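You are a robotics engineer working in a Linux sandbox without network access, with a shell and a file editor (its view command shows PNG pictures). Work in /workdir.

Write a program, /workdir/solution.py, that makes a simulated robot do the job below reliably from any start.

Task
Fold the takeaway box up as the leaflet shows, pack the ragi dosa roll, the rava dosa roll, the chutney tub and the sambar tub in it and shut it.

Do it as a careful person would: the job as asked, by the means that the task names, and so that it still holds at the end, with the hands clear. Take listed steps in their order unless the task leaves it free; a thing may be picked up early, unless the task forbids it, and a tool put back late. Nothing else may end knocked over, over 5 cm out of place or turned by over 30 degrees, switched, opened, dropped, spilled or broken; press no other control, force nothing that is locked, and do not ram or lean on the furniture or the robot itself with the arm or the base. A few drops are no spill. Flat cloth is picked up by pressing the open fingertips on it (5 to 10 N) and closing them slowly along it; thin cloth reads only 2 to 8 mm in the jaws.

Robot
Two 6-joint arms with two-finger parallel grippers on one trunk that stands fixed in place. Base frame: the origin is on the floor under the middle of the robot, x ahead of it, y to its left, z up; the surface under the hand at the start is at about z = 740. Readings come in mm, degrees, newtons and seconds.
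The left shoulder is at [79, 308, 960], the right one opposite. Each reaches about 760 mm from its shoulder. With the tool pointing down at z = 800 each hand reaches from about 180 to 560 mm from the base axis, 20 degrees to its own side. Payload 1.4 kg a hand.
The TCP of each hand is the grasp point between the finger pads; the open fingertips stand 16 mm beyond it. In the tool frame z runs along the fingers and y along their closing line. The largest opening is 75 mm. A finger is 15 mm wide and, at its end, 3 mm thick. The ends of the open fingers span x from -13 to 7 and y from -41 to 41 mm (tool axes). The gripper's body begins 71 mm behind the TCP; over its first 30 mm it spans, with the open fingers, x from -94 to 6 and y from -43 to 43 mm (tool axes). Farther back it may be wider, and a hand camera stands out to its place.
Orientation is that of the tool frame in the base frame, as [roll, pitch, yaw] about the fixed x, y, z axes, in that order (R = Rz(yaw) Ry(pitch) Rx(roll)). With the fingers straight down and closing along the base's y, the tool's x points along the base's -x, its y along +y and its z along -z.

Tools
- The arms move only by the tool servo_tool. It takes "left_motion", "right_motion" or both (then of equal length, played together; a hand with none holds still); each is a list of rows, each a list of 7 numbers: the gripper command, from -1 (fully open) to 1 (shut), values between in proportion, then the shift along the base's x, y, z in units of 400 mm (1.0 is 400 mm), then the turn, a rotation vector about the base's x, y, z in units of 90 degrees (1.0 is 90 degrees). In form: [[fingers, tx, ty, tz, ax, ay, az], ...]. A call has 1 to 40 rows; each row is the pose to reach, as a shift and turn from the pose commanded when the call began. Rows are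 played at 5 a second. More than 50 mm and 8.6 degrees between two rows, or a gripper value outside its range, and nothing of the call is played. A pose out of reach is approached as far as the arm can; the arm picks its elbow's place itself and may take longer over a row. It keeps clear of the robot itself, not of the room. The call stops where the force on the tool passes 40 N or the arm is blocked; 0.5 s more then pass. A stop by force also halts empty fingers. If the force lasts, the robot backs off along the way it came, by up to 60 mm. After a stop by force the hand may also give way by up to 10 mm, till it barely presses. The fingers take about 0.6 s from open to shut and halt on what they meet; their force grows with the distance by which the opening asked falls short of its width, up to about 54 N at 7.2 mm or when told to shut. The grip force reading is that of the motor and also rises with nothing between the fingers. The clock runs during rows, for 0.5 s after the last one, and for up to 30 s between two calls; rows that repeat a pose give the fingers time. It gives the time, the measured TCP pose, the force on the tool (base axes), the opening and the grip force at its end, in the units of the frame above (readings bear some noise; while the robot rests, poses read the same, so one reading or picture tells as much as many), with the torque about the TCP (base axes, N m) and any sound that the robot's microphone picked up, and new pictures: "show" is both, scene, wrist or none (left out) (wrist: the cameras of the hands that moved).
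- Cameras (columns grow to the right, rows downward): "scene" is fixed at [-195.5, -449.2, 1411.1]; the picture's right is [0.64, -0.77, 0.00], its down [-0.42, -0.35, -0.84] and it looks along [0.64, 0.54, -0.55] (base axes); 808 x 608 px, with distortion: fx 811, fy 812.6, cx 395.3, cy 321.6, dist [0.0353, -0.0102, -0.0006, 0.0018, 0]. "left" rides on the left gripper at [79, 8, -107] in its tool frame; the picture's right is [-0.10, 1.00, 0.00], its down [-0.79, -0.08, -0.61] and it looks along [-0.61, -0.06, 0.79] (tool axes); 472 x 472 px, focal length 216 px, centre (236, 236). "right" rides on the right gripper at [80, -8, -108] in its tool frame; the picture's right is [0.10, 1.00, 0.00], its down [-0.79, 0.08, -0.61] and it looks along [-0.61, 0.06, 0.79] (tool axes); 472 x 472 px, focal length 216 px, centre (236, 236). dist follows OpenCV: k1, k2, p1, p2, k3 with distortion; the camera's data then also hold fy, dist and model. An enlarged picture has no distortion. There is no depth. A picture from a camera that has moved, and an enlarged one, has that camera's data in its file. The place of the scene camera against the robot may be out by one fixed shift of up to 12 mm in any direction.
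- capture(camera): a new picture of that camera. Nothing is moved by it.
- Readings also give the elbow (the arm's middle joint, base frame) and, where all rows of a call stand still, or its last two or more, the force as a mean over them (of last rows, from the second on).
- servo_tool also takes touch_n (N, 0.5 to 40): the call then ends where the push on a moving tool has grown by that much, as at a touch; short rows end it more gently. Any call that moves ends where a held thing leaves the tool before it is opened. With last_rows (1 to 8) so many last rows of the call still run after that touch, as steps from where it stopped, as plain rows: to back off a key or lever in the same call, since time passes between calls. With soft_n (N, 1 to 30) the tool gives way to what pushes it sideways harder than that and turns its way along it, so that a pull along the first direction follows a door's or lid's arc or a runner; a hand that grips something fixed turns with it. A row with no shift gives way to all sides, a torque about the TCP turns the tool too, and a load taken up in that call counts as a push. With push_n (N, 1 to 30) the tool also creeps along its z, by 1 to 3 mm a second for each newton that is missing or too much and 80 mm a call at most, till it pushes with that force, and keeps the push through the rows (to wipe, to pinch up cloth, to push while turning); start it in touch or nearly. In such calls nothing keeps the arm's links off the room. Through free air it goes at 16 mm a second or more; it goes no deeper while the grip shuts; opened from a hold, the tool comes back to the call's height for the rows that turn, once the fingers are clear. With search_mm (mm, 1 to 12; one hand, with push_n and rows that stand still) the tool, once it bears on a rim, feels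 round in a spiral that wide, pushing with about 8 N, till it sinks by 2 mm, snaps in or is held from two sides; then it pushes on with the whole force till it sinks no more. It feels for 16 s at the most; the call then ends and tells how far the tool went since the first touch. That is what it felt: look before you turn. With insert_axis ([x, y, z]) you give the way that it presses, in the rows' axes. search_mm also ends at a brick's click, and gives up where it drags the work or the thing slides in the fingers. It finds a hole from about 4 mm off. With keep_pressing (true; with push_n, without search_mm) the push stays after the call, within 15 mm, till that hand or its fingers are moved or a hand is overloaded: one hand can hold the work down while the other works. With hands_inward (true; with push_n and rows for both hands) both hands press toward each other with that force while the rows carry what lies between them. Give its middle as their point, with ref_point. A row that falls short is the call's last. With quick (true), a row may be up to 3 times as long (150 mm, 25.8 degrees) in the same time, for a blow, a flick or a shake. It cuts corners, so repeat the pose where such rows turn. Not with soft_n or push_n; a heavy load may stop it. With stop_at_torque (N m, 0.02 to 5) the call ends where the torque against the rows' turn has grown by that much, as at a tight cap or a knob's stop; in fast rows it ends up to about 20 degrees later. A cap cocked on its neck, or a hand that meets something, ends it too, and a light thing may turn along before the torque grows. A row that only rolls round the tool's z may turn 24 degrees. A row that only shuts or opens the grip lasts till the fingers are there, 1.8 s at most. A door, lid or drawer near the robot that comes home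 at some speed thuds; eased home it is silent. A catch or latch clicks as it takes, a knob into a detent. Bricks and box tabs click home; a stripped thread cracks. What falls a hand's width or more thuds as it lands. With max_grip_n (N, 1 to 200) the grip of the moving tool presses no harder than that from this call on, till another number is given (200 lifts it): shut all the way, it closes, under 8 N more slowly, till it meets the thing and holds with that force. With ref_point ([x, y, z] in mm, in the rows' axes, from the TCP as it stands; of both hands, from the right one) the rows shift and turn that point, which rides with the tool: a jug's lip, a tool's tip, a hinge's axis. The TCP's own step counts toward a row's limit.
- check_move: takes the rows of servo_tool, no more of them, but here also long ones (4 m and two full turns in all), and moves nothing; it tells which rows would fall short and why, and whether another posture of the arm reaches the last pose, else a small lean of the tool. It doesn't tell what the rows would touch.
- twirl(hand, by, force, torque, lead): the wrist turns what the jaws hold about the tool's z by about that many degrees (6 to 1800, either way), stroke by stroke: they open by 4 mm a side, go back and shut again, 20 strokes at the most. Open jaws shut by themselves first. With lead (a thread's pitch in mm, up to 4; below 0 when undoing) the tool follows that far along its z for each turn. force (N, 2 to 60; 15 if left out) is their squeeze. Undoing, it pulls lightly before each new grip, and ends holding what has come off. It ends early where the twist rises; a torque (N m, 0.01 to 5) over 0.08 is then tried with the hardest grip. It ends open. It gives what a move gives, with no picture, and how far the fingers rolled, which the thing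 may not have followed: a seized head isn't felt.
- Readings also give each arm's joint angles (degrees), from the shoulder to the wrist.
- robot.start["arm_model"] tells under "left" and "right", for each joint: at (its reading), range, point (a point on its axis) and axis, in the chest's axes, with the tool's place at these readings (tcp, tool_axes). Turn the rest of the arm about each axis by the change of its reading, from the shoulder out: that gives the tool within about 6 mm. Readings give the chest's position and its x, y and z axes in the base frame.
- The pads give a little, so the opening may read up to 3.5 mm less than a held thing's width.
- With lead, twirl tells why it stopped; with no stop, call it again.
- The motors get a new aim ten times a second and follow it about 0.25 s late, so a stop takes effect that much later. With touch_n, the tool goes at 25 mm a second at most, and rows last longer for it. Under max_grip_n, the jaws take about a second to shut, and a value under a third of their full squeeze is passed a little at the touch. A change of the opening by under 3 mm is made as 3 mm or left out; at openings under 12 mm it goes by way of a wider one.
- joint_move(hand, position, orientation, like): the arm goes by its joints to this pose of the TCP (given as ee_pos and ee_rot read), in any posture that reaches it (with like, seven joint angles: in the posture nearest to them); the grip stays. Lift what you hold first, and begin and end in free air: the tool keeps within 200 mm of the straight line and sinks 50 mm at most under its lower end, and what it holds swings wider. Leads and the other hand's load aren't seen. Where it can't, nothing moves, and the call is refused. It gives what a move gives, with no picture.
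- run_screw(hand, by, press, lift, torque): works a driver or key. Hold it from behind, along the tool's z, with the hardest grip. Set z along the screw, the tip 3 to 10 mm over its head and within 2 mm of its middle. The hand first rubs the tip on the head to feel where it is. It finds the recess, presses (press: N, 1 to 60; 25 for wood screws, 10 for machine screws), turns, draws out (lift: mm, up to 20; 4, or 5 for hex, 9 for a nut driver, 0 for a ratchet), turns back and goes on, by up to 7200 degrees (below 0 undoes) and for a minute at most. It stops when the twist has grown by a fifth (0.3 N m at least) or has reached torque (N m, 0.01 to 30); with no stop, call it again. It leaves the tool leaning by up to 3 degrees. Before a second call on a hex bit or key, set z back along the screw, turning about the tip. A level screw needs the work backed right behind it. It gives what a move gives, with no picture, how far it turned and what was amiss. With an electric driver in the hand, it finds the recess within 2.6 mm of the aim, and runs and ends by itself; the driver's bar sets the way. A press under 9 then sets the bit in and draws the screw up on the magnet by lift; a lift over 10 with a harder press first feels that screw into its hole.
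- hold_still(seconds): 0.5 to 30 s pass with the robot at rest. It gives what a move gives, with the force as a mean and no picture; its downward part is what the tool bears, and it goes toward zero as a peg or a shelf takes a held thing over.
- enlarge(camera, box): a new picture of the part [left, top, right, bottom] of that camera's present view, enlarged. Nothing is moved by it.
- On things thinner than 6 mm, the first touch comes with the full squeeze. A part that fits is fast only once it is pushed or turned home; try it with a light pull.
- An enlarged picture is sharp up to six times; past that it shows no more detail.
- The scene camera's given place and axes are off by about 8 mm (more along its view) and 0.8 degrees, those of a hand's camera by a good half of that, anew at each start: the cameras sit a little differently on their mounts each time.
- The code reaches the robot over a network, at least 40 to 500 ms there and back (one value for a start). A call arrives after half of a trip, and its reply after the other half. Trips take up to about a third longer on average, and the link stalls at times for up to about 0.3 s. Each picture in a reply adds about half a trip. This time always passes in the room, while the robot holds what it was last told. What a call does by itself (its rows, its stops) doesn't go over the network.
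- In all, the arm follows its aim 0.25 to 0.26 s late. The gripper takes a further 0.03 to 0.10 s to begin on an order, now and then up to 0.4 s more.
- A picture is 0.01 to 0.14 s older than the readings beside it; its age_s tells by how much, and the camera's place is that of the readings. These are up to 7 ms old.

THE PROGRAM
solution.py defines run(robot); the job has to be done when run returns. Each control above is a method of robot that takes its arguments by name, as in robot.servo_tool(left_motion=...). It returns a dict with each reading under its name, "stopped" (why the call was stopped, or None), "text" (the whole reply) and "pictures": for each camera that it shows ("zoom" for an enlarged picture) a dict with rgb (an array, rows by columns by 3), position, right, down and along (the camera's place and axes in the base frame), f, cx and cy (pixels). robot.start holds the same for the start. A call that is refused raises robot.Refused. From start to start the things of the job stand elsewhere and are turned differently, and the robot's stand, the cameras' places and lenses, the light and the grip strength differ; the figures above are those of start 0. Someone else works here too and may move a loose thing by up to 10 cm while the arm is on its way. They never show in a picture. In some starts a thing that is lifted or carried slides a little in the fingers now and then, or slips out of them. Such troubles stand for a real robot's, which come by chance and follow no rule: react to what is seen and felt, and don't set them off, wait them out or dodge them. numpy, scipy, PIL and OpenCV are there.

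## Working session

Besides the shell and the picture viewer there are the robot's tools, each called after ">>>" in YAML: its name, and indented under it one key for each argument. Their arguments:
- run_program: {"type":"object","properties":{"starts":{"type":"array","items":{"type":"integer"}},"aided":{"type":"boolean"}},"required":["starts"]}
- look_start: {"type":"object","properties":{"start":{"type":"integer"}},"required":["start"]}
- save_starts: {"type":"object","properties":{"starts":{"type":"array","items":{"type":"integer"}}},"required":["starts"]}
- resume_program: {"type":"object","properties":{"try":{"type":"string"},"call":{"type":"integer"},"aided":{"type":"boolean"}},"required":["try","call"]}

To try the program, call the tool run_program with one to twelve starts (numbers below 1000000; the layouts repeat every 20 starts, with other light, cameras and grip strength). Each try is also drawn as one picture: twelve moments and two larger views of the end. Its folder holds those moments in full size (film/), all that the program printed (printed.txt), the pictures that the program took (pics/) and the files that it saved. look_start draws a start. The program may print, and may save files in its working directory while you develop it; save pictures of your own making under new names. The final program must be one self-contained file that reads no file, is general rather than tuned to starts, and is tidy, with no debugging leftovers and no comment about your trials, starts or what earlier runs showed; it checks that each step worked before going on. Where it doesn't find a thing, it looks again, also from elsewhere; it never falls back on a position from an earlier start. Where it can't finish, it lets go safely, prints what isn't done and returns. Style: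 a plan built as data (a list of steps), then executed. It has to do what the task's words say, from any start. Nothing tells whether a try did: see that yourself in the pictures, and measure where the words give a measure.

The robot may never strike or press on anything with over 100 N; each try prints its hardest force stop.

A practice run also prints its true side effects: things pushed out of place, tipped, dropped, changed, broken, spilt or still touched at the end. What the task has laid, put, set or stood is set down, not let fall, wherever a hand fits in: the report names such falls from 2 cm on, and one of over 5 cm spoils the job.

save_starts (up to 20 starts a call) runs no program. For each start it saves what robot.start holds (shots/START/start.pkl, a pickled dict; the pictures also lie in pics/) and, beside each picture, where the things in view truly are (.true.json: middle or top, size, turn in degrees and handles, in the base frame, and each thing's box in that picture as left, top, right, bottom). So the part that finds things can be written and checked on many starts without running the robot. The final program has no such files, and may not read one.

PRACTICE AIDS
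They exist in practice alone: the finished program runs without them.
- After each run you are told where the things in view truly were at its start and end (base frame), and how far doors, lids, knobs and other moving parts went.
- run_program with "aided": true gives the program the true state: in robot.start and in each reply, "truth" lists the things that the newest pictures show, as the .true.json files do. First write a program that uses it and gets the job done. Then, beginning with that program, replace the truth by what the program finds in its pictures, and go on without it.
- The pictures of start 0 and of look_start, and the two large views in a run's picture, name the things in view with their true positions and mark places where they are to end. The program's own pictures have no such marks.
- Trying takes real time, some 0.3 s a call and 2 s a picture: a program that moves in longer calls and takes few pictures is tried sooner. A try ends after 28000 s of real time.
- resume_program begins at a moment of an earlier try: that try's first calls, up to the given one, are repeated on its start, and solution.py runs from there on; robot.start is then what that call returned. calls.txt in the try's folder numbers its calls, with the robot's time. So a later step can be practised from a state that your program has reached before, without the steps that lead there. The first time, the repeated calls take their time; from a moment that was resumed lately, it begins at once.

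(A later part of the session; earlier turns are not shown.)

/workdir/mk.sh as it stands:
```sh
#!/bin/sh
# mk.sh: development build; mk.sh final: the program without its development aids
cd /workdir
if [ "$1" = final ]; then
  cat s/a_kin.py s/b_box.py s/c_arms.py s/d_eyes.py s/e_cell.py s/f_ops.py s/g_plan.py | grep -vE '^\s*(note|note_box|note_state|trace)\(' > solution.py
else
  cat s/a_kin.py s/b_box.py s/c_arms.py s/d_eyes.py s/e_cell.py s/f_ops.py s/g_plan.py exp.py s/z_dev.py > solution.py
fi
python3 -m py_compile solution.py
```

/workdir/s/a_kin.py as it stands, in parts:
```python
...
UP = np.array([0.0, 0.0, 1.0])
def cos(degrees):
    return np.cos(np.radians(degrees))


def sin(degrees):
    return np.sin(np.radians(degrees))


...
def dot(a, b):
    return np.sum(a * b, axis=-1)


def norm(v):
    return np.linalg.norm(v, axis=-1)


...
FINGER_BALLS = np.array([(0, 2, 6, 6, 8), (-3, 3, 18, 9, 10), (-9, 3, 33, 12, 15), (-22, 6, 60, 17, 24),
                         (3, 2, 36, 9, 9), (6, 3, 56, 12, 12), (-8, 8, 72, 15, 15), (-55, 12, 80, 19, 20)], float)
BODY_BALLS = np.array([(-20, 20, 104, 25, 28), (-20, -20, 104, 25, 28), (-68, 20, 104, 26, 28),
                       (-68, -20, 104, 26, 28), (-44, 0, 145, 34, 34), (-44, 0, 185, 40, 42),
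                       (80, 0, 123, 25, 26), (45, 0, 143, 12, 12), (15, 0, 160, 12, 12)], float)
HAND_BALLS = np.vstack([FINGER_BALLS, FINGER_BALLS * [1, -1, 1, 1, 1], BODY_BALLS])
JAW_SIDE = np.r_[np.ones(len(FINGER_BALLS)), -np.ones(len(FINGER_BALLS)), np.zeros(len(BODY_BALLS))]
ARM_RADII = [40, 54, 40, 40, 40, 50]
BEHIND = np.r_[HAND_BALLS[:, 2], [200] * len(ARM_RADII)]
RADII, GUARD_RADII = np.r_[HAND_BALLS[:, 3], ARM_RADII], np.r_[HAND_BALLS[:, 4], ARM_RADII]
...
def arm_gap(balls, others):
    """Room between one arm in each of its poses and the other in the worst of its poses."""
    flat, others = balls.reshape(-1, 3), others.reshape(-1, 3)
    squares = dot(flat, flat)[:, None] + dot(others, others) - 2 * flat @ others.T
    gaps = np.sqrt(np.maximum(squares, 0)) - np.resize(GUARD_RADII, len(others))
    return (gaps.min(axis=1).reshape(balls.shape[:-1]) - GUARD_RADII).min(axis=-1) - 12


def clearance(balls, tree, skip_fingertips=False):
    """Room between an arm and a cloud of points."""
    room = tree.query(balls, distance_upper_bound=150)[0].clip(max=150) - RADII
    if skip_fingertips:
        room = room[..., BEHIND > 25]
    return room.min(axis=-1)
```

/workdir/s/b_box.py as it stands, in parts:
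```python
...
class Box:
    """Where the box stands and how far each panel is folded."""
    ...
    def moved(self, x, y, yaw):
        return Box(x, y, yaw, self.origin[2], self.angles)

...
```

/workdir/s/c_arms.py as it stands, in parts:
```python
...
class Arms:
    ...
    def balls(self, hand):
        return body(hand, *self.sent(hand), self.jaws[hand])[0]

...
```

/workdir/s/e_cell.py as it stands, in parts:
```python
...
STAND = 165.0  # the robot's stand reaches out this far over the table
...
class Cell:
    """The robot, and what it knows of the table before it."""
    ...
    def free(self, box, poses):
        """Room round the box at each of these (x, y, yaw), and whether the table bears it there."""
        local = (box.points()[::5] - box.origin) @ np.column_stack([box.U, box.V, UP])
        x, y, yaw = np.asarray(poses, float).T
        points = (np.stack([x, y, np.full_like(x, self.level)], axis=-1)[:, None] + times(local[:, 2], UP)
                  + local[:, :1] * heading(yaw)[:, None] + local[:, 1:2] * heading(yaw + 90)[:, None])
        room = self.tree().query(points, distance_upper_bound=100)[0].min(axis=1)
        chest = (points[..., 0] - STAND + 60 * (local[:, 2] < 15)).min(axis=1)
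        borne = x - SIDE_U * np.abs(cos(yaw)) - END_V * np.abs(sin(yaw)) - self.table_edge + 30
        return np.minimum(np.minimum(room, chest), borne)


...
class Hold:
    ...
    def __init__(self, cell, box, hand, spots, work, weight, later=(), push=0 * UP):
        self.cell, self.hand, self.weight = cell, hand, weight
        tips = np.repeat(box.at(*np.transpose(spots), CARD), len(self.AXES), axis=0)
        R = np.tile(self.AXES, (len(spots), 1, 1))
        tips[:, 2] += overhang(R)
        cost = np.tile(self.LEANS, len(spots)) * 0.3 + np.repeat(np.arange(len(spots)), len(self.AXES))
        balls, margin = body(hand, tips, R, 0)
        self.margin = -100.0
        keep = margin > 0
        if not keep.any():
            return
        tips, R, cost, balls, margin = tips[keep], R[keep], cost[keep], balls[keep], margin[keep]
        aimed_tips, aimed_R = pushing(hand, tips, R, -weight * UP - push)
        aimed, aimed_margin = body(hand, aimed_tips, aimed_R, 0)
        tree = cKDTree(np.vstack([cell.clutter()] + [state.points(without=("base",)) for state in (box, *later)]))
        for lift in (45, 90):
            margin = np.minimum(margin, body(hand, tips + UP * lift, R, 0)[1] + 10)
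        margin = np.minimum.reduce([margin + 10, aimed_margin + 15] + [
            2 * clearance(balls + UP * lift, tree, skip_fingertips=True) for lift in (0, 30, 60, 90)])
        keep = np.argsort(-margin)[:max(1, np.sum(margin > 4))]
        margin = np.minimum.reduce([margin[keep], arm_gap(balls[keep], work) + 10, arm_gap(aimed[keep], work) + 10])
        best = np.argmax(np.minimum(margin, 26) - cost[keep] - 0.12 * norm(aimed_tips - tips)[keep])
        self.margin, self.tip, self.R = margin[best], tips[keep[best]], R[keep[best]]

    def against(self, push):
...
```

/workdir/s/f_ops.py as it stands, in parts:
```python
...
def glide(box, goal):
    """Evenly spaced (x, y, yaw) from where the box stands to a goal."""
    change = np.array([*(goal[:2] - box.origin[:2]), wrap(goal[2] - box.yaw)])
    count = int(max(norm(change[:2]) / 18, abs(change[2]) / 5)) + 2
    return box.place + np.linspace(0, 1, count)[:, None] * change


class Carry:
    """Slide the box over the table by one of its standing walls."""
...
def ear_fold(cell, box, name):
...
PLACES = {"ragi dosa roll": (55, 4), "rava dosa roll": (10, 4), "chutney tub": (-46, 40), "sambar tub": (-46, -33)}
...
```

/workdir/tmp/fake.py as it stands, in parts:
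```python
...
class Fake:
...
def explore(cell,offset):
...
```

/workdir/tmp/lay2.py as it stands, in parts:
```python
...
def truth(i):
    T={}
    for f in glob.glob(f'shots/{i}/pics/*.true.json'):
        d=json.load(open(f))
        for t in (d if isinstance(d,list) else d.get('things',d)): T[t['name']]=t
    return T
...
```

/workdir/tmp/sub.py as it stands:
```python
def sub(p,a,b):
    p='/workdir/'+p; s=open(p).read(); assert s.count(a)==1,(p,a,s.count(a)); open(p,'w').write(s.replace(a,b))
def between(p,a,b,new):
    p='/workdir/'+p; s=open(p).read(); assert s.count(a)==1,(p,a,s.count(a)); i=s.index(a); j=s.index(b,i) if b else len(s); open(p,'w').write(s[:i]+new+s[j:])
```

```bash
cd /workdir && cat >> tmp/fake.py <<'E'
  import resource; print('peak MB',resource.getrusage(resource.RUSAGE_SELF).ru_maxrss//1024)
E
(python3 tmp/fake.py 5 > tmp/f1.txt 2>&1 &  python3 tmp/fake.py 4 > tmp/f2.txt 2>&1; wait; cat tmp/f1.txt tmp/f2.txt); free -m
```

```text
== 5 rs 32 | ls 15 ->350,60,170 |  LOW MARGIN right -12 [294.9  36.  792.8]lbe 33 ->390,40,180 | lfe 31 | rfe 30 | rfe 30 | rbe 20 | rbe 24 | fw 32 | bw 26 ->390,100,180 | rlw 17 ->365,0,260 | llw 17 ->365,-40,280 | lf 21 | rdr 25 | rdr 28 | ct 44 | st 25 | l 24 ->375,0,262 | l 22 | The box is folded, packed and shut.
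   calls 394 cpu 112
peak MB 457
== 4 (no leaflet)rs 14 ->410,40,178 | rs 20 | ls 15 ->350,60,170 |  LOW MARGIN right -12 [294.9  36.  792.8]lbe 33 ->390,40,180 | lfe 31 | rfe 30 | rfe 30 | rbe 20 | rbe 24 | fw 16 ->390,20,180 | bw 26 ->390,100,180 | llw 17 ->365,0,280 | rlw 17 ->365,40,260 | lf 31 | rdr 25 | rdr 28 | ct 44 | st 30 | l 21 | l 15 | The box is folded, packed and shut.
   calls 400 cpu 100
peak MB 500
               total        used        free      shared  buff/cache   available
Mem:            3984         357        3478          13         372        3627
Swap:              0           0           0
```

```bash
cd /workdir && cat > tmp/prof.py <<'E'
import sys,cProfile,pstats,tracemalloc,resource; sys.path.insert(0,'/workdir/tmp')
import fake
rss=lambda:resource.getrusage(resource.RUSAGE_SELF).ru_maxrss//1024
print('base',rss())
n0=fake.G['note']
def n1(*w,**k):
    n0(*w,**k)
    if w[0]=='arrange': print('[%d]'%rss(),end='')
fake.G['note']=n1
f=fake.Fake(5); p=cProfile.Profile(); p.enable(); fake.G['_run'](f); p.disable()
pstats.Stats(p).sort_stats('cumtime').print_stats(32)
E
python3 tmp/prof.py 2>&1 | cut -c1-330 | grep -v "^$"
```

```text
base 90
rs 32 | [332]ls 15 ->350,60,170 | [332] LOW MARGIN right -12 [294.9  36.  792.8]lbe 33 ->390,40,180 | [459]lfe 31 | [459]rfe 30 | [459]rfe 30 | [459]rbe 20 | [459]rbe 24 | [459]fw 32 | [459]bw 26 ->390,100,180 | [459]rlw 17 ->365,0,260 | [459]llw 17 ->365,-40,280 | [459]lf 21 | [459]rdr 25 | [459]rdr 28 | [459]ct 44 | [459]st 25
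         19553445 function calls (19550994 primitive calls) in 110.164 seconds
   Ordered by: cumulative time
   List reduced from 480 to 32 due to restriction <32>
   ncalls  tottime  percall  cumtime  percall filename:lineno(function)
        1    0.000    0.000  110.164  110.164 <string>:2013(run)
       12    0.001    0.000  110.141    9.178 <string>:1989(carry_out)
       19    0.018    0.001  104.299    5.489 <string>:1275(arrange)
5350/3001    0.004    0.000   89.642    0.030 {built-in method builtins.max}
      108    0.001    0.000   89.606    0.830 <string>:1992(best_work)
      229    0.002    0.000   89.605    0.391 <string>:1993(<genexpr>)
      235    0.513    0.002   78.018    0.332 <string>:1065(__init__)
       59    0.084    0.001   77.273    1.310 <string>:1405(__init__)
     5635   72.574    0.013   72.821    0.013 <string>:181(clearance)
       45    0.004    0.000   62.544    1.390 <string>:1480(wing_fold)
       13    0.001    0.000   14.215    1.093 <string>:1471(ear_fold)
    15194    1.899    0.000   11.409    0.001 <string>:159(body)
      129   10.648    0.083   10.754    0.083 <string>:1041(free)
       53    0.007    0.000    8.272    0.156 <string>:1321(__init__)
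     1686    6.714    0.004    7.645    0.005 <string>:173(arm_gap)
    20318    0.629    0.000    6.333    0.000 <string>:118(forward)
       87    0.079    0.001    4.904    0.056 <string>:389(travel)
      607    1.991    0.003    4.299    0.007 <string>:398(room)
    17609    0.824    0.000    4.254    0.000 <string>:98(inverse)
      174    0.004    0.000    4.233    0.024 <string>:418(<genexpr>)
      471    0.000    0.000    4.233    0.009 {built-in method builtins.next}
        4    0.000    0.000    4.014    1.003 /workdir/tmp/fake.py:46(prun)
        4    0.000    0.000    4.014    1.003 <string>:1746(run)
        4    0.001    0.000    3.903    0.976 <string>:1740(carry)
       19    0.045    0.002    3.812    0.201 <string>:1171(__init__)
       15    0.001    0.000    3.683    0.246 <string>:1225(__init__)
     1096    0.006    0.000    2.504    0.002 <string>:1123(judge)
   344261    2.364    0.000    2.364    0.000 {method 'reduce' of 'numpy.ufunc' objects}
     1096    0.008    0.000    2.342    0.002 <string>:1053(judge)
        4    0.007    0.002    2.329    0.582 <string>:1668(__init__)
```

```bash
cd /workdir && python3 - <<'E'
import sys; sys.path.insert(0,'tmp')
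from sub import *
between('s/a_kin.py','    flat, others = balls.reshape','def clearance','''    flat, gaps = balls.reshape(-1, 3), np.inf
    for other in others.reshape(-1, len(RADII), 3):
        squares = dot(flat, flat) + dot(other, other)[:, None] - 2 * other @ flat.T
        gaps = np.minimum(gaps, (np.sqrt(np.abs(squares)) - GUARD_RADII[:, None]).min(axis=0))
    return (gaps.reshape(balls.shape[:-1]) - GUARD_RADII).min(axis=-1) - 12


''')
between('s/a_kin.py','    room = tree.query(balls','','''    first = 4 * skip_fingertips
    room = [tree.query(balls[..., part, :], distance_upper_bound=radius + 45)[0].clip(max=radius + 45) - RADII[part]
            for part, radius in ((np.s_[first:-15], 19), (np.s_[-15:], 45))]
    return np.concatenate(room, axis=-1).min(axis=-1)
''')
sub('s/a_kin.py','''HAND_BALLS = np.vstack([FINGER_BALLS, FINGER_BALLS * [1, -1, 1, 1, 1], BODY_BALLS])
JAW_SIDE = np.r_[np.ones(len(FINGER_BALLS)), -np.ones(len(FINGER_BALLS)), np.zeros(len(BODY_BALLS))]
''','''JAW_SIDE = np.r_[np.tile([1, -1], len(FINGER_BALLS)), np.zeros(len(BODY_BALLS))]
HAND_BALLS = np.vstack([ball * [1, side, 1, 1, 1] for ball in FINGER_BALLS for side in (1, -1)] + [BODY_BALLS])
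''')
sub('s/a_kin.py','''    first = 4 * skip_fingertips
    room = [tree.query(balls[..., part, :], distance_upper_bound=radius + 45)[0].clip(max=radius + 45) - RADII[part]
            for part, radius in ((np.s_[first:-15], 19), (np.s_[-15:], 45))]
    return np.concatenate(room, axis=-1).min(axis=-1)
''','''    room = np.full(balls.shape[:-2], 45.0)
    for part in (RADII < 20) & (BEHIND > 25 * skip_fingertips), (RADII >= 20) & (RADII < 30), RADII >= 30:
        distances = tree.query(balls[..., part, :], distance_upper_bound=RADII[part].max() + 45)[0]
        room = np.minimum(room, (distances - RADII[part]).min(axis=-1))
    return room
''')
sub('s/e_cell.py','''        margin = np.minimum.reduce([margin + 10, aimed_margin + 15] + [
            2 * clearance(balls + UP * lift, tree, skip_fingertips=True) for lift in (0, 30, 60, 90)])
        keep = np.argsort(-margin)[:max(1, np.sum(margin > 4))]
        margin = np.minimum.reduce([margin[keep], arm_gap(balls[keep], work) + 10, arm_gap(aimed[keep], work) + 10])
        best = np.argmax(np.minimum(margin, 26) - cost[keep] - 0.12 * norm(aimed_tips - tips)[keep])
        self.margin, self.tip, self.R = margin[best], tips[keep[best]], R[keep[best]]
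''','''        margin = np.minimum(margin + 10, aimed_margin + 15)
        for sweep in (balls, aimed):
            margin[margin > 0] = np.minimum(margin[margin > 0], arm_gap(sweep[margin > 0], work) + 10)
        for lift in (0, 30, 60, 90):
            margin[margin > 0] = np.minimum(margin[margin > 0], 2 * clearance(balls[margin > 0] + UP * lift, tree, True))
        best = np.argmax(np.minimum(margin, 26) - cost - 0.12 * norm(aimed_tips - tips) - 100 * (margin <= 0))
        self.margin, self.tip, self.R = margin[best], tips[best], R[best]
''')
between('s/e_cell.py','        local = (box.points()[::5]','        borne =','''        local = (box.points()[::5] - box.origin) @ np.column_stack([box.U, box.V, UP])
        x, y, yaw = np.asarray(poses, float).T
        tree, room = self.tree(), np.full(len(x), 30.0)
        for u, v, z in local:
            points = np.c_[x + u * cos(yaw) - v * sin(yaw), y + u * sin(yaw) + v * cos(yaw), np.full(len(x), self.level + z)]
            room = np.minimum.reduce([room, tree.query(points, distance_upper_bound=30)[0], points[:, 0] - STAND + 60 * (z < 15)])
''')
sub('s/e_cell.py','return np.minimum(np.minimum(room, chest), borne)','return np.minimum(room, borne)')
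E
./mk.sh; python3 tmp/prof.py 2>&1 | cut -c1-400 | grep -v "^$" | head -24
```

```text
base 91
rs 32 | [114]ls 15 ->350,60,170 | [114] LOW MARGIN right -12 [294.9  36.  792.8]lbe 33 ->390,40,180 | [124]lfe 31 | [124]rfe 30 | [124]rfe 30 | [124]rbe 20 | [124]rbe 24 | [124]fw 32 | [124]bw 26 ->390,100,180 | [124]rlw 17 ->365,0,260 | [124]llw 17 ->365,-40,280 | [124]lf 21 | [127]rdr 25 | [127]rdr 28 | [127]ct 44 | [127]st 25 | [127]l 24 ->375,0,262 | [127]l 22 | [127]The box is folded, packed 
         23756905 function calls (23754689 primitive calls) in 44.445 seconds
   Ordered by: cumulative time
   List reduced from 473 to 32 due to restriction <32>
   ncalls  tottime  percall  cumtime  percall filename:lineno(function)
        1    0.000    0.000   44.445   44.445 <string>:2015(run)
       12    0.001    0.000   44.421    3.702 <string>:1991(carry_out)
       19    0.009    0.000   39.328    2.070 <string>:1277(arrange)
5115/3001    0.003    0.000   28.058    0.009 {built-in method builtins.max}
      108    0.001    0.000   28.021    0.259 <string>:1994(best_work)
      229    0.002    0.000   28.020    0.122 <string>:1995(<genexpr>)
       59    0.076    0.001   22.234    0.377 <string>:1407(__init__)
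       45    0.004    0.000   19.270    0.428 <string>:1482(wing_fold)
      235    0.439    0.002   18.609    0.079 <string>:1066(__init__)
     1686    9.348    0.006   11.657    0.007 <string>:173(arm_gap)
    15194    1.822    0.000   11.311    0.001 <string>:159(body)
      129    4.734    0.037    7.398    0.057 <string>:1042(free)
     5635    6.259    0.001    6.631    0.001 <string>:182(clearance)
    20318    0.633    0.000    6.378    0.000 <string>:118(forward)
    17609    0.828    0.000    4.266    0.000 <string>:98(inverse)
       87    0.079    0.001    4.113    0.047 <string>:390(travel)
       19    0.045    0.002    3.813    0.201 <string>:1173(__init__)
```

```bash
cd /workdir && export OMP_NUM_THREADS=1 OPENBLAS_NUM_THREADS=1; (python3 tmp/fake.py 0 1 2 3 6 7 8 9 10 > tmp/f1.txt 2>&1 &  python3 tmp/fake.py 11 12 13 14 15 16 17 18 19 > tmp/f2.txt 2>&1; wait; cat tmp/f1.txt tmp/f2.txt | sed 's/LOW MARGIN \(.\)[a-z]* \(-[0-9]*\) \[[^]]*\]/LM\1\2 /g' | cut -c1-700)
```

```text
== 0 (no leaflet)ls 18 ->350,120,159 | ls 24 |  LMr-23 rs 22 ->390,40,150 | rfe 39 | lbe 19 | lbe 33 | lfe 24 ->350,40,160 |  LMr-6 Traceback (most recent call last):
  File "/workdir/tmp/fake.py", line 57, in <module>
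    G['_run'](f)
    ~~~~~~~~~^^^
  File "<string>", line 2029, in run
  File "<string>", line 2000, in carry_out
  File "<string>", line 1304, in arrange
  File "/workdir/tmp/fake.py", line 52, in note_
    if w[0]=='arrange': print(AB(w[1]),'%.0f'%w[3],*(['->%.0f,%.0f,%.0f'%tuple(w[4])] if w[4] is not None else []),end=' | ',flush=True)
                              ~~^^^^^^
  File "<string>", line 2040, in <lambda>
AttributeError: 'NoneType' object has no attribute 'split'
== 11 (no leaflet)rs 15 ->410,40,177 | rs 20 | ls 15 ->350,60,170 |  LMr-12 lbe 33 ->390,40,180 | lfe 31 | rfe 30 | rfe 30 | rbe 20 | rbe 24 | fw 29 | bw 26 ->390,100,180 | llw 17 ->365,0,280 | rlw 17 ->365,40,260 | lf 31 | rdr 25 | rdr 28 | ct 44 | st 27 | l 21 | l 15 | The box is folded, packed and shut.
   calls 394 cpu 33
== 12 (no leaflet)rs 14 ->410,40,178 | rs 19 | ls 15 ->350,60,170 |  LMr-12 lbe 33 ->390,40,180 | lfe 31 | rfe 30 | rfe 30 | rbe 20 | rbe 24 | fw 32 | bw 26 ->390,100,180 | rlw 17 ->365,0,260 | llw 17 ->365,-40,280 | lf 21 | rdr 42 | rdr 35 | ct 14 | st 30 | l 24 ->375,0,262 | l 22 | The box is folded, packed and shut.
   calls 398 cpu 34
== 13 (no leaflet)rs 36 | ls 15 ->350,60,170 |  LMr-12 lbe 33 ->390,40,180 | lfe 31 | rfe 30 | rfe 30 | rbe 20 | rbe 24 | fw 14 ->390,20,180 | bw 26 ->390,100,180 | rlw 17 ->365,0,260 | llw 17 ->365,-40,280 | lf 21 | rdr 27 | rdr 26 | ct 44 | st 25 | l 24 ->375,0,262 | l 22 | The box is folded, packed and shut.
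   calls 403 cpu 33
== 14 (no leaflet)ls 14 |  LMr-36 rs 24 ->390,40,160 | rfe 28 | lfe 25 | lbe 24 | rbe 28 ->390,100,180 | rbe 26 | fw 30 | bw 30 | llw 17 ->365,0,280 | rlw 17 ->365,40,260 | lf 31 | rdr 25 | rdr 28 | ct 17 | st 29 | l 21 | l 15 | The box is folded, packed and shut.
   calls 368 cpu 31
== 15 (no leaflet)rs 19 ->410,40,-169 | rs 23 | ls 15 ->350,60,170 |  LMr-12 lbe 33 ->390,40,180 | lfe 31 | rfe 30 | rfe 30 | rbe 20 | rbe 24 | fw 15 ->390,20,180 | bw 26 ->390,100,180 | rlw 17 ->365,0,260 | llw 17 ->365,-40,280 | lf 21 | rdr 25 | rdr 28 | ct 44 | st 25 | l 24 ->375,0,262 | l 22 | The box is folded, packed and shut.
   calls 406 cpu 35
== 16 (no leaflet)rs 33 | ls 18 ->370,140,170 |  LMr-34 rfe 33 | lbe 22 | lfe 19 | rbe 29 ->410,120,190 | rbe 23 | fw 34 | bw 30 ->390,140,180 | llw 17 ->365,0,280 | rlw 17 ->365,40,260 | lf 31 | rdr 25 | rdr 27 | ct 20 | st 30 | l 21 | l 15 | The box is folded, packed and shut.
   calls 374 cpu 29
== 17 (no leaflet)ls 28 ->390,-40,20 | ls 32 | rs 15 ->350,-60,10 |  LMl-12 rfe 32 | rbe 34 | lfe 19 | lfe 31 | lbe 28 ->410,-60,0 | lbe 26 | fw 30 | bw 15 | rlw 17 ->365,0,-100 | llw 17 ->365,-40,-80 | lf 21 | rdr 25 | rdr 28 | ct 44 | st 30 | l 22 | l 16 | The box is folded, packed and shut.
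   calls 385 cpu 31
== 18 (no leaflet)rs 26 ->390,40,148 | rs 31 | ls 23 ->350,100,170 |  LMr-7  LMr-7  LMr-7  LMr-7  LMr-7  LMr-7  LMr-7  LMr-6  LMr-6  LMr-6  LMr-6  LMr-6  LMr-7  LMr-7  LMr-7  LMr-7  LMr-7  LMr-7  LMr-40 lfe 31 | lbe 26 | rfe 18 | rfe 29 | rbe 28 ->390,100,180 | rbe 26 | fw 30 | bw 30 | rlw 17 ->365,0,260 | llw 17 ->365,-40,280 | lf 21 | rdr 25 | rdr 28 | ct 44 | st 30 | l 24 ->375,0,262 | l 22 | The box is folded, packed and shut.
   calls 393 cpu 29
== 19 (no leaflet)rs 17 ->410,60,173 | rs 21 | ls 15 ->350,60,170 |  LMr-12 lfe 32 | lbe 34 | rfe 19 | rfe 31 | rbe 16 ->390,60,180 | rbe 25 | fw 30 | bw 20 | rlw 17 ->365,0,260 | llw 17 ->365,-40,280 | lf 21 | rdr 25 | rdr 23 ->365,0,260 | ct 38 | st 30 | l 21 | l 15 | The box is folded, packed and shut.
   calls 393 cpu 32
peak MB 168
```

```bash
cd /workdir; sed -i "s/print(AB(w\[1\]),/print(AB(w[1] or 'N O N E'),/" tmp/fake.py; cat > tmp/dry.sh <<'E'
#!/bin/bash
# dry.sh N... : dry runs on two cores
cd /workdir; export OMP_NUM_THREADS=1 OPENBLAS_NUM_THREADS=1
printf "%s\n" "$@" | xargs -P2 -I{} sh -c 'python3 tmp/fake.py {} > tmp/dry{}.txt 2>&1'
for i in "$@"; do grep -v "^peak" tmp/dry$i.txt | sed 's/ *LOW MARGIN \(.\)[a-z]* \(-[0-9]*\) \[[^]]*\]//g; s/Not done:.*//; s/The box is folded, packed and shut./OK/' | tr '\n' ' ' | cut -c1-650; echo; done
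E
chmod +x tmp/dry.sh; tmp/dry.sh 0 1 2 3 6 7 8 9 10
```

```text
== 0 (no leaflet)ls 18 ->350,120,159 | ls 24 |rs 22 ->390,40,150 | rfe 39 | lbe 19 | lbe 33 | lfe 24 ->350,40,160 |NONE 0 | right back ear: there is no place for the box where the hands can do this NONE 0 | right back ear: there is no place for the box where the hands can do this NONE 0 | right back ear: there is no place for the box where the hands can do this Stopped, as it did not come out as it should.     calls 137 cpu 14 

== 1 (no leaflet)rs 20 ->410,0,168 | rs 24 | ls 13 ->350,-40,190 |lbe 32 | lfe 34 | rbe 26 | rbe 26 | rfe 18 ->410,0,170 | rfe 22 | fw 34 | bw 26 ->390,100,180 | llw 17 ->365,0,280 | rlw 20 ->325,0,270 |rlw 23 ->365,0,250 | lf 23 | rdr 25 | rdr 28 | ct 27 | st 30 | l 29 | l 28 | OK    calls 415 cpu 70 

== 2 (no leaflet)rs 26 ->390,0,154 | rs 31 | ls 15 ->330,-20,190 |lbe 33 ->390,0,180 | lfe 32 | rfe 20 | rfe 34 | rbe 20 | rbe 21 | fw 24 ->390,0,190 | bw 24 ->390,100,180 | rlw 17 ->365,0,260 | llw 17 ->365,-40,280 | lf 21 | rdr 25 | rdr 28 | ct 44 | st 30 | l 24 ->375,0,262 | l 22 | OK    calls 405 cpu 40 

== 3 (no leaflet)ls 17 |rs 23 ->370,80,160 | rfe 33 | lbe 28 | lbe 29 | lfe 21 | lfe 31 | rbe 16 ->390,160,180 | rbe 26 | fw 20 | bw 33 | rlw 17 ->365,0,260 | llw 17 ->365,-40,280 | lf 21 | rdr 25 | rdr 28 | ct 17 | st 25 | l 24 ->375,0,262 | l 22 | OK    calls 406 cpu 34 

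== 6 (no leaflet)ls 18 |rs 24 ->390,120,150 | rfe 44 | lbe 18 | lbe 18 | lfe 16 ->370,140,160 | lfe 31 | rbe 16 ->410,200,170 | rbe 17 ->390,120,150 | fw 16 ->330,180,180 | bw 34 | llw 17 ->365,0,280 | rlw 17 ->365,40,260 | lf 31 | rdr 25 | rdr 28 | ct 44 | st 30 | l 21 | l 15 | OK    calls 418 cpu 33 

== 7 (no leaflet)ls 20 |rs 24 ->390,60,160 | rfe 36 | lfe 21 | lbe 20 | rbe 20 ->410,180,170 | rbe 19 ->390,60,160 | fw 30 ->350,40,170 | bw 16 ->370,140,170 | rlw 17 ->365,0,260 | llw 17 ->365,-40,280 | lf 21 | rdr 29 | rdr 28 | ct 44 | st 25 | l 24 ->375,0,262 | l 22 | OK    calls 395 cpu 34 

== 8 (no leaflet)ls 27 ->390,-40,16 | ls 34 | rs 15 ->350,-60,10 |rbe 33 ->390,-40,0 | rfe 31 | lfe 30 | lfe 30 | lbe 20 | lbe 24 | fw 24 ->390,-40,-10 | bw 26 ->390,-100,0 | rlw 17 ->365,0,-100 | llw 17 ->365,-40,-80 | lf 21 | rdr 25 | rdr 28 | ct 44 | st 30 | l 22 | l 16 | OK    calls 401 cpu 33 

== 9 (no leaflet)ls 20 |rs 23 ->390,140,160 | rfe 33 | lfe 22 | lfe 32 | lbe 20 | lbe 19 | rbe 26 ->390,140,200 | rbe 22 | fw 16 | bw 29 ->390,160,180 | rlw 17 ->365,0,260 | llw 17 ->365,-40,280 | lf 21 | rdr 25 | rdr 28 | ct 44 | st 24 | l 24 ->375,0,262 | l 22 | OK    calls 411 cpu 30 

== 10 (no leaflet)rs 26 ->390,40,147 | rs 25 | ls 15 ->350,60,170 |lfe 32 | lbe 34 | rfe 19 | rfe 31 | rbe 20 ->410,40,170 | rbe 20 | fw 26 | bw 26 ->390,100,180 | rlw 17 ->365,0,260 | llw 17 ->365,-40,280 | lf 21 | rdr 27 | rdr 26 | ct 44 | st 15 | l 24 ->375,0,262 | l 22 | OK    calls 400 cpu 34 
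```

```bash
cd /workdir && cat > tmp/d0.py <<'E'
import sys; sys.path.insert(0,'/workdir/tmp')
from fake import *
for i in range(20):
    T=truth(i); print(i,*[(n[:4],np.round(T[n]['centre'][:2]).astype(int).tolist()) for n in PLACES],round(T['ragi dosa roll']['yaw']))
f=Fake(0); cell=Cell(f); cell.explore(0)
ang={'left side':90,'right side':90,'left front ear':90,'right front ear':90,'left back ear':90,'right back ear':-40}
box=Box(350,40,160,740,ang); cell.box=box
print(cell.free(box,box.place[None]))
for yaw in (150,160,170,180,190,200):
  for x in (390,410,430):
    row=[]
    for y in range(20,301,40):
        fr=cell.free(box,[(x,y,yaw)])[0]
        if fr<8: row.append('     -     '); continue
        g=cell.free(box,glide(box,np.array([x,y,yaw]))).min()
        row.append('%4.0f/%3.0f/%3.0f'%(ear_fold(cell,box.moved(x,y,yaw),'right back ear').margin,g,Carry(cell,box,np.array([x,y,yaw])).margin))
    print(yaw,x,*row)
E
python3 tmp/d0.py
```

```text
0 ('ragi', [458, -244]) ('rava', [518, -239]) ('chut', [290, 537]) ('samb', [439, 530]) 6
1 ('ragi', [465, -486]) ('rava', [494, -539]) ('chut', [604, 433]) ('samb', [348, 245]) -59
2 ('ragi', [380, -554]) ('rava', [431, -522]) ('chut', [482, 344]) ('samb', [394, 253]) 34
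3 ('ragi', [341, -335]) ('rava', [378, -382]) ('chut', [217, 432]) ('samb', [522, 582]) -50
4 ('ragi', [562, -424]) ('rava', [516, -462]) ('chut', [393, 341]) ('samb', [485, 417]) -138
5 ('ragi', [550, -489]) ('rava', [568, -547]) ('chut', [325, 354]) ('samb', [636, 238]) -71
6 ('ragi', [362, -323]) ('rava', [337, -268]) ('chut', [481, 442]) ('samb', [399, 592]) 116
7 ('ragi', [580, -230]) ('rava', [526, -256]) ('chut', [352, 462]) ('samb', [599, 492]) -153
8 ('ragi', [433, -387]) ('rava', [492, -377]) ('chut', [346, 513]) ('samb', [551, 339]) 12
9 ('ragi', [402, -346]) ('rava', [343, -336]) ('chut', [482, 536]) ('samb', [568, 475]) 172
10 ('ragi', [604, -279]) ('rava', [586, -336]) ('chut', [436, 447]) ('samb', [661, 528]) -106
11 ('ragi', [320, -549]) ('rava', [349, -496]) ('chut', [353, 330]) ('samb', [579, 346]) 64
12 ('ragi', [677, -238]) ('rava', [718, -282]) ('chut', [636, 567]) ('samb', [352, 560]) -45
13 ('ragi', [572, -518]) ('rava', [518, -545]) ('chut', [396, 349]) ('samb', [618, 324]) -151
14 ('ragi', [450, -392]) ('rava', [413, -440]) ('chut', [236, 367]) ('samb', [341, 463]) -126
15 ('ragi', [453, -520]) ('rava', [500, -482]) ('chut', [419, 357]) ('samb', [637, 362]) 41
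16 ('ragi', [312, -281]) ('rava', [293, -338]) ('chut', [237, 361]) ('samb', [566, 422]) -106
17 ('ragi', [330, -481]) ('rava', [386, -502]) ('chut', [357, 353]) ('samb', [540, 306]) -19
18 ('ragi', [404, -401]) ('rava', [345, -407]) ('chut', [389, 494]) ('samb', [557, 357]) -173
19 ('ragi', [309, -444]) ('rava', [301, -384]) ('chut', [538, 378]) ('samb', [231, 498]) 100
(no leaflet)[14.9]
150 390 -100/ 15/ 31 -100/ 13/ 33 -100/ 12/ 36 -100/ 12/ 36 -100/ 12/ 36 -100/ 12/ 36 -100/ 11/ 36      -     
150 410      -           -      -100/  3/ 33 -100/  6/ 36 -100/  8/ 36 -100/  8/ 36 -100/  8/ 36      -     
150 430      -           -           -      -100/  3/ 32 -100/  6/ 36 -100/  5/ 36 -100/  7/ 36      -     
160 390      -           -           -           -      -100/  3/ 36 -100/  4/ 36 -100/  5/ 36      -     
160 410      -           -           -           -      -100/  2/ 36 -100/  2/ 36 -100/  2/ 36      -     
160 430      -           -           -           -           -      -100/  2/ 36 -100/  2/ 36      -     
170 390      -           -           -           -           -      -100/  2/ 36 -100/  2/ 36      -     
170 410      -           -           -           -           -           -       -43/  2/ 36      -     
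170 430      -           -           -           -           -           -       -64/  2/ 36      -     
180 390      -           -           -           -           -           -       -47/  2/ 36      -     
180 410      -           -           -           -           -           -       -47/  2/ 36      -     
180 430      -           -           -           -           -           -       -65/  2/ 36      -     
190 390      -           -           -           -           -           -       -42/  2/ 36      -     
190 410      -           -           -           -           -           -       -42/  2/ 36      -     
190 430      -           -           -           -           -           -       -44/  2/ 36      -     
200 390      -           -           -           -           -           -        15/  2/ 30  -40/  2/ 35
200 410      -           -           -           -           -           -       -30/  2/ 32      -     
200 430      -           -           -           -           -           -       -39/  2/ 32      -     
```

```bash
cd /workdir; ls; wc -l s/*.py; cat mk.sh; cat tmp/dry.sh
```

```text
__pycache__
exp.py
log.pkl
mk.sh
old
ops.py
pics
runs
s
s_bak1
s_bak2
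shots
solution.py
src
start0
tmp
   188 s/a_kin.py
   103 s/b_box.py
   136 s/c_arms.py
   409 s/d_eyes.py
   377 s/e_cell.py
   729 s/f_ops.py
    92 s/g_plan.py
    82 s/z_dev.py
  2116 total
#!/bin/sh
# mk.sh: development build; mk.sh final: the program without its development aids
cd /workdir
if [ "$1" = final ]; then
  cat s/a_kin.py s/b_box.py s/c_arms.py s/d_eyes.py s/e_cell.py s/f_ops.py s/g_plan.py | grep -vE '^\s*(note|note_box|note_state|trace)\(' > solution.py
else
  cat s/a_kin.py s/b_box.py s/c_arms.py s/d_eyes.py s/e_cell.py s/f_ops.py s/g_plan.py exp.py s/z_dev.py > solution.py
fi
python3 -m py_compile solution.py
#!/bin/bash
# dry.sh N... : dry runs on two cores
cd /workdir; export OMP_NUM_THREADS=1 OPENBLAS_NUM_THREADS=1
printf "%s\n" "$@" | xargs -P2 -I{} sh -c 'python3 tmp/fake.py {} > tmp/dry{}.txt 2>&1'
for i in "$@"; do grep -v "^peak" tmp/dry$i.txt | sed 's/ *LOW MARGIN \(.\)[a-z]* \(-[0-9]*\) \[[^]]*\]//g; s/Not done:.*//; s/The box is folded, packed and shut./OK/' | tr '\n' ' ' | cut -c1-650; echo; done
```

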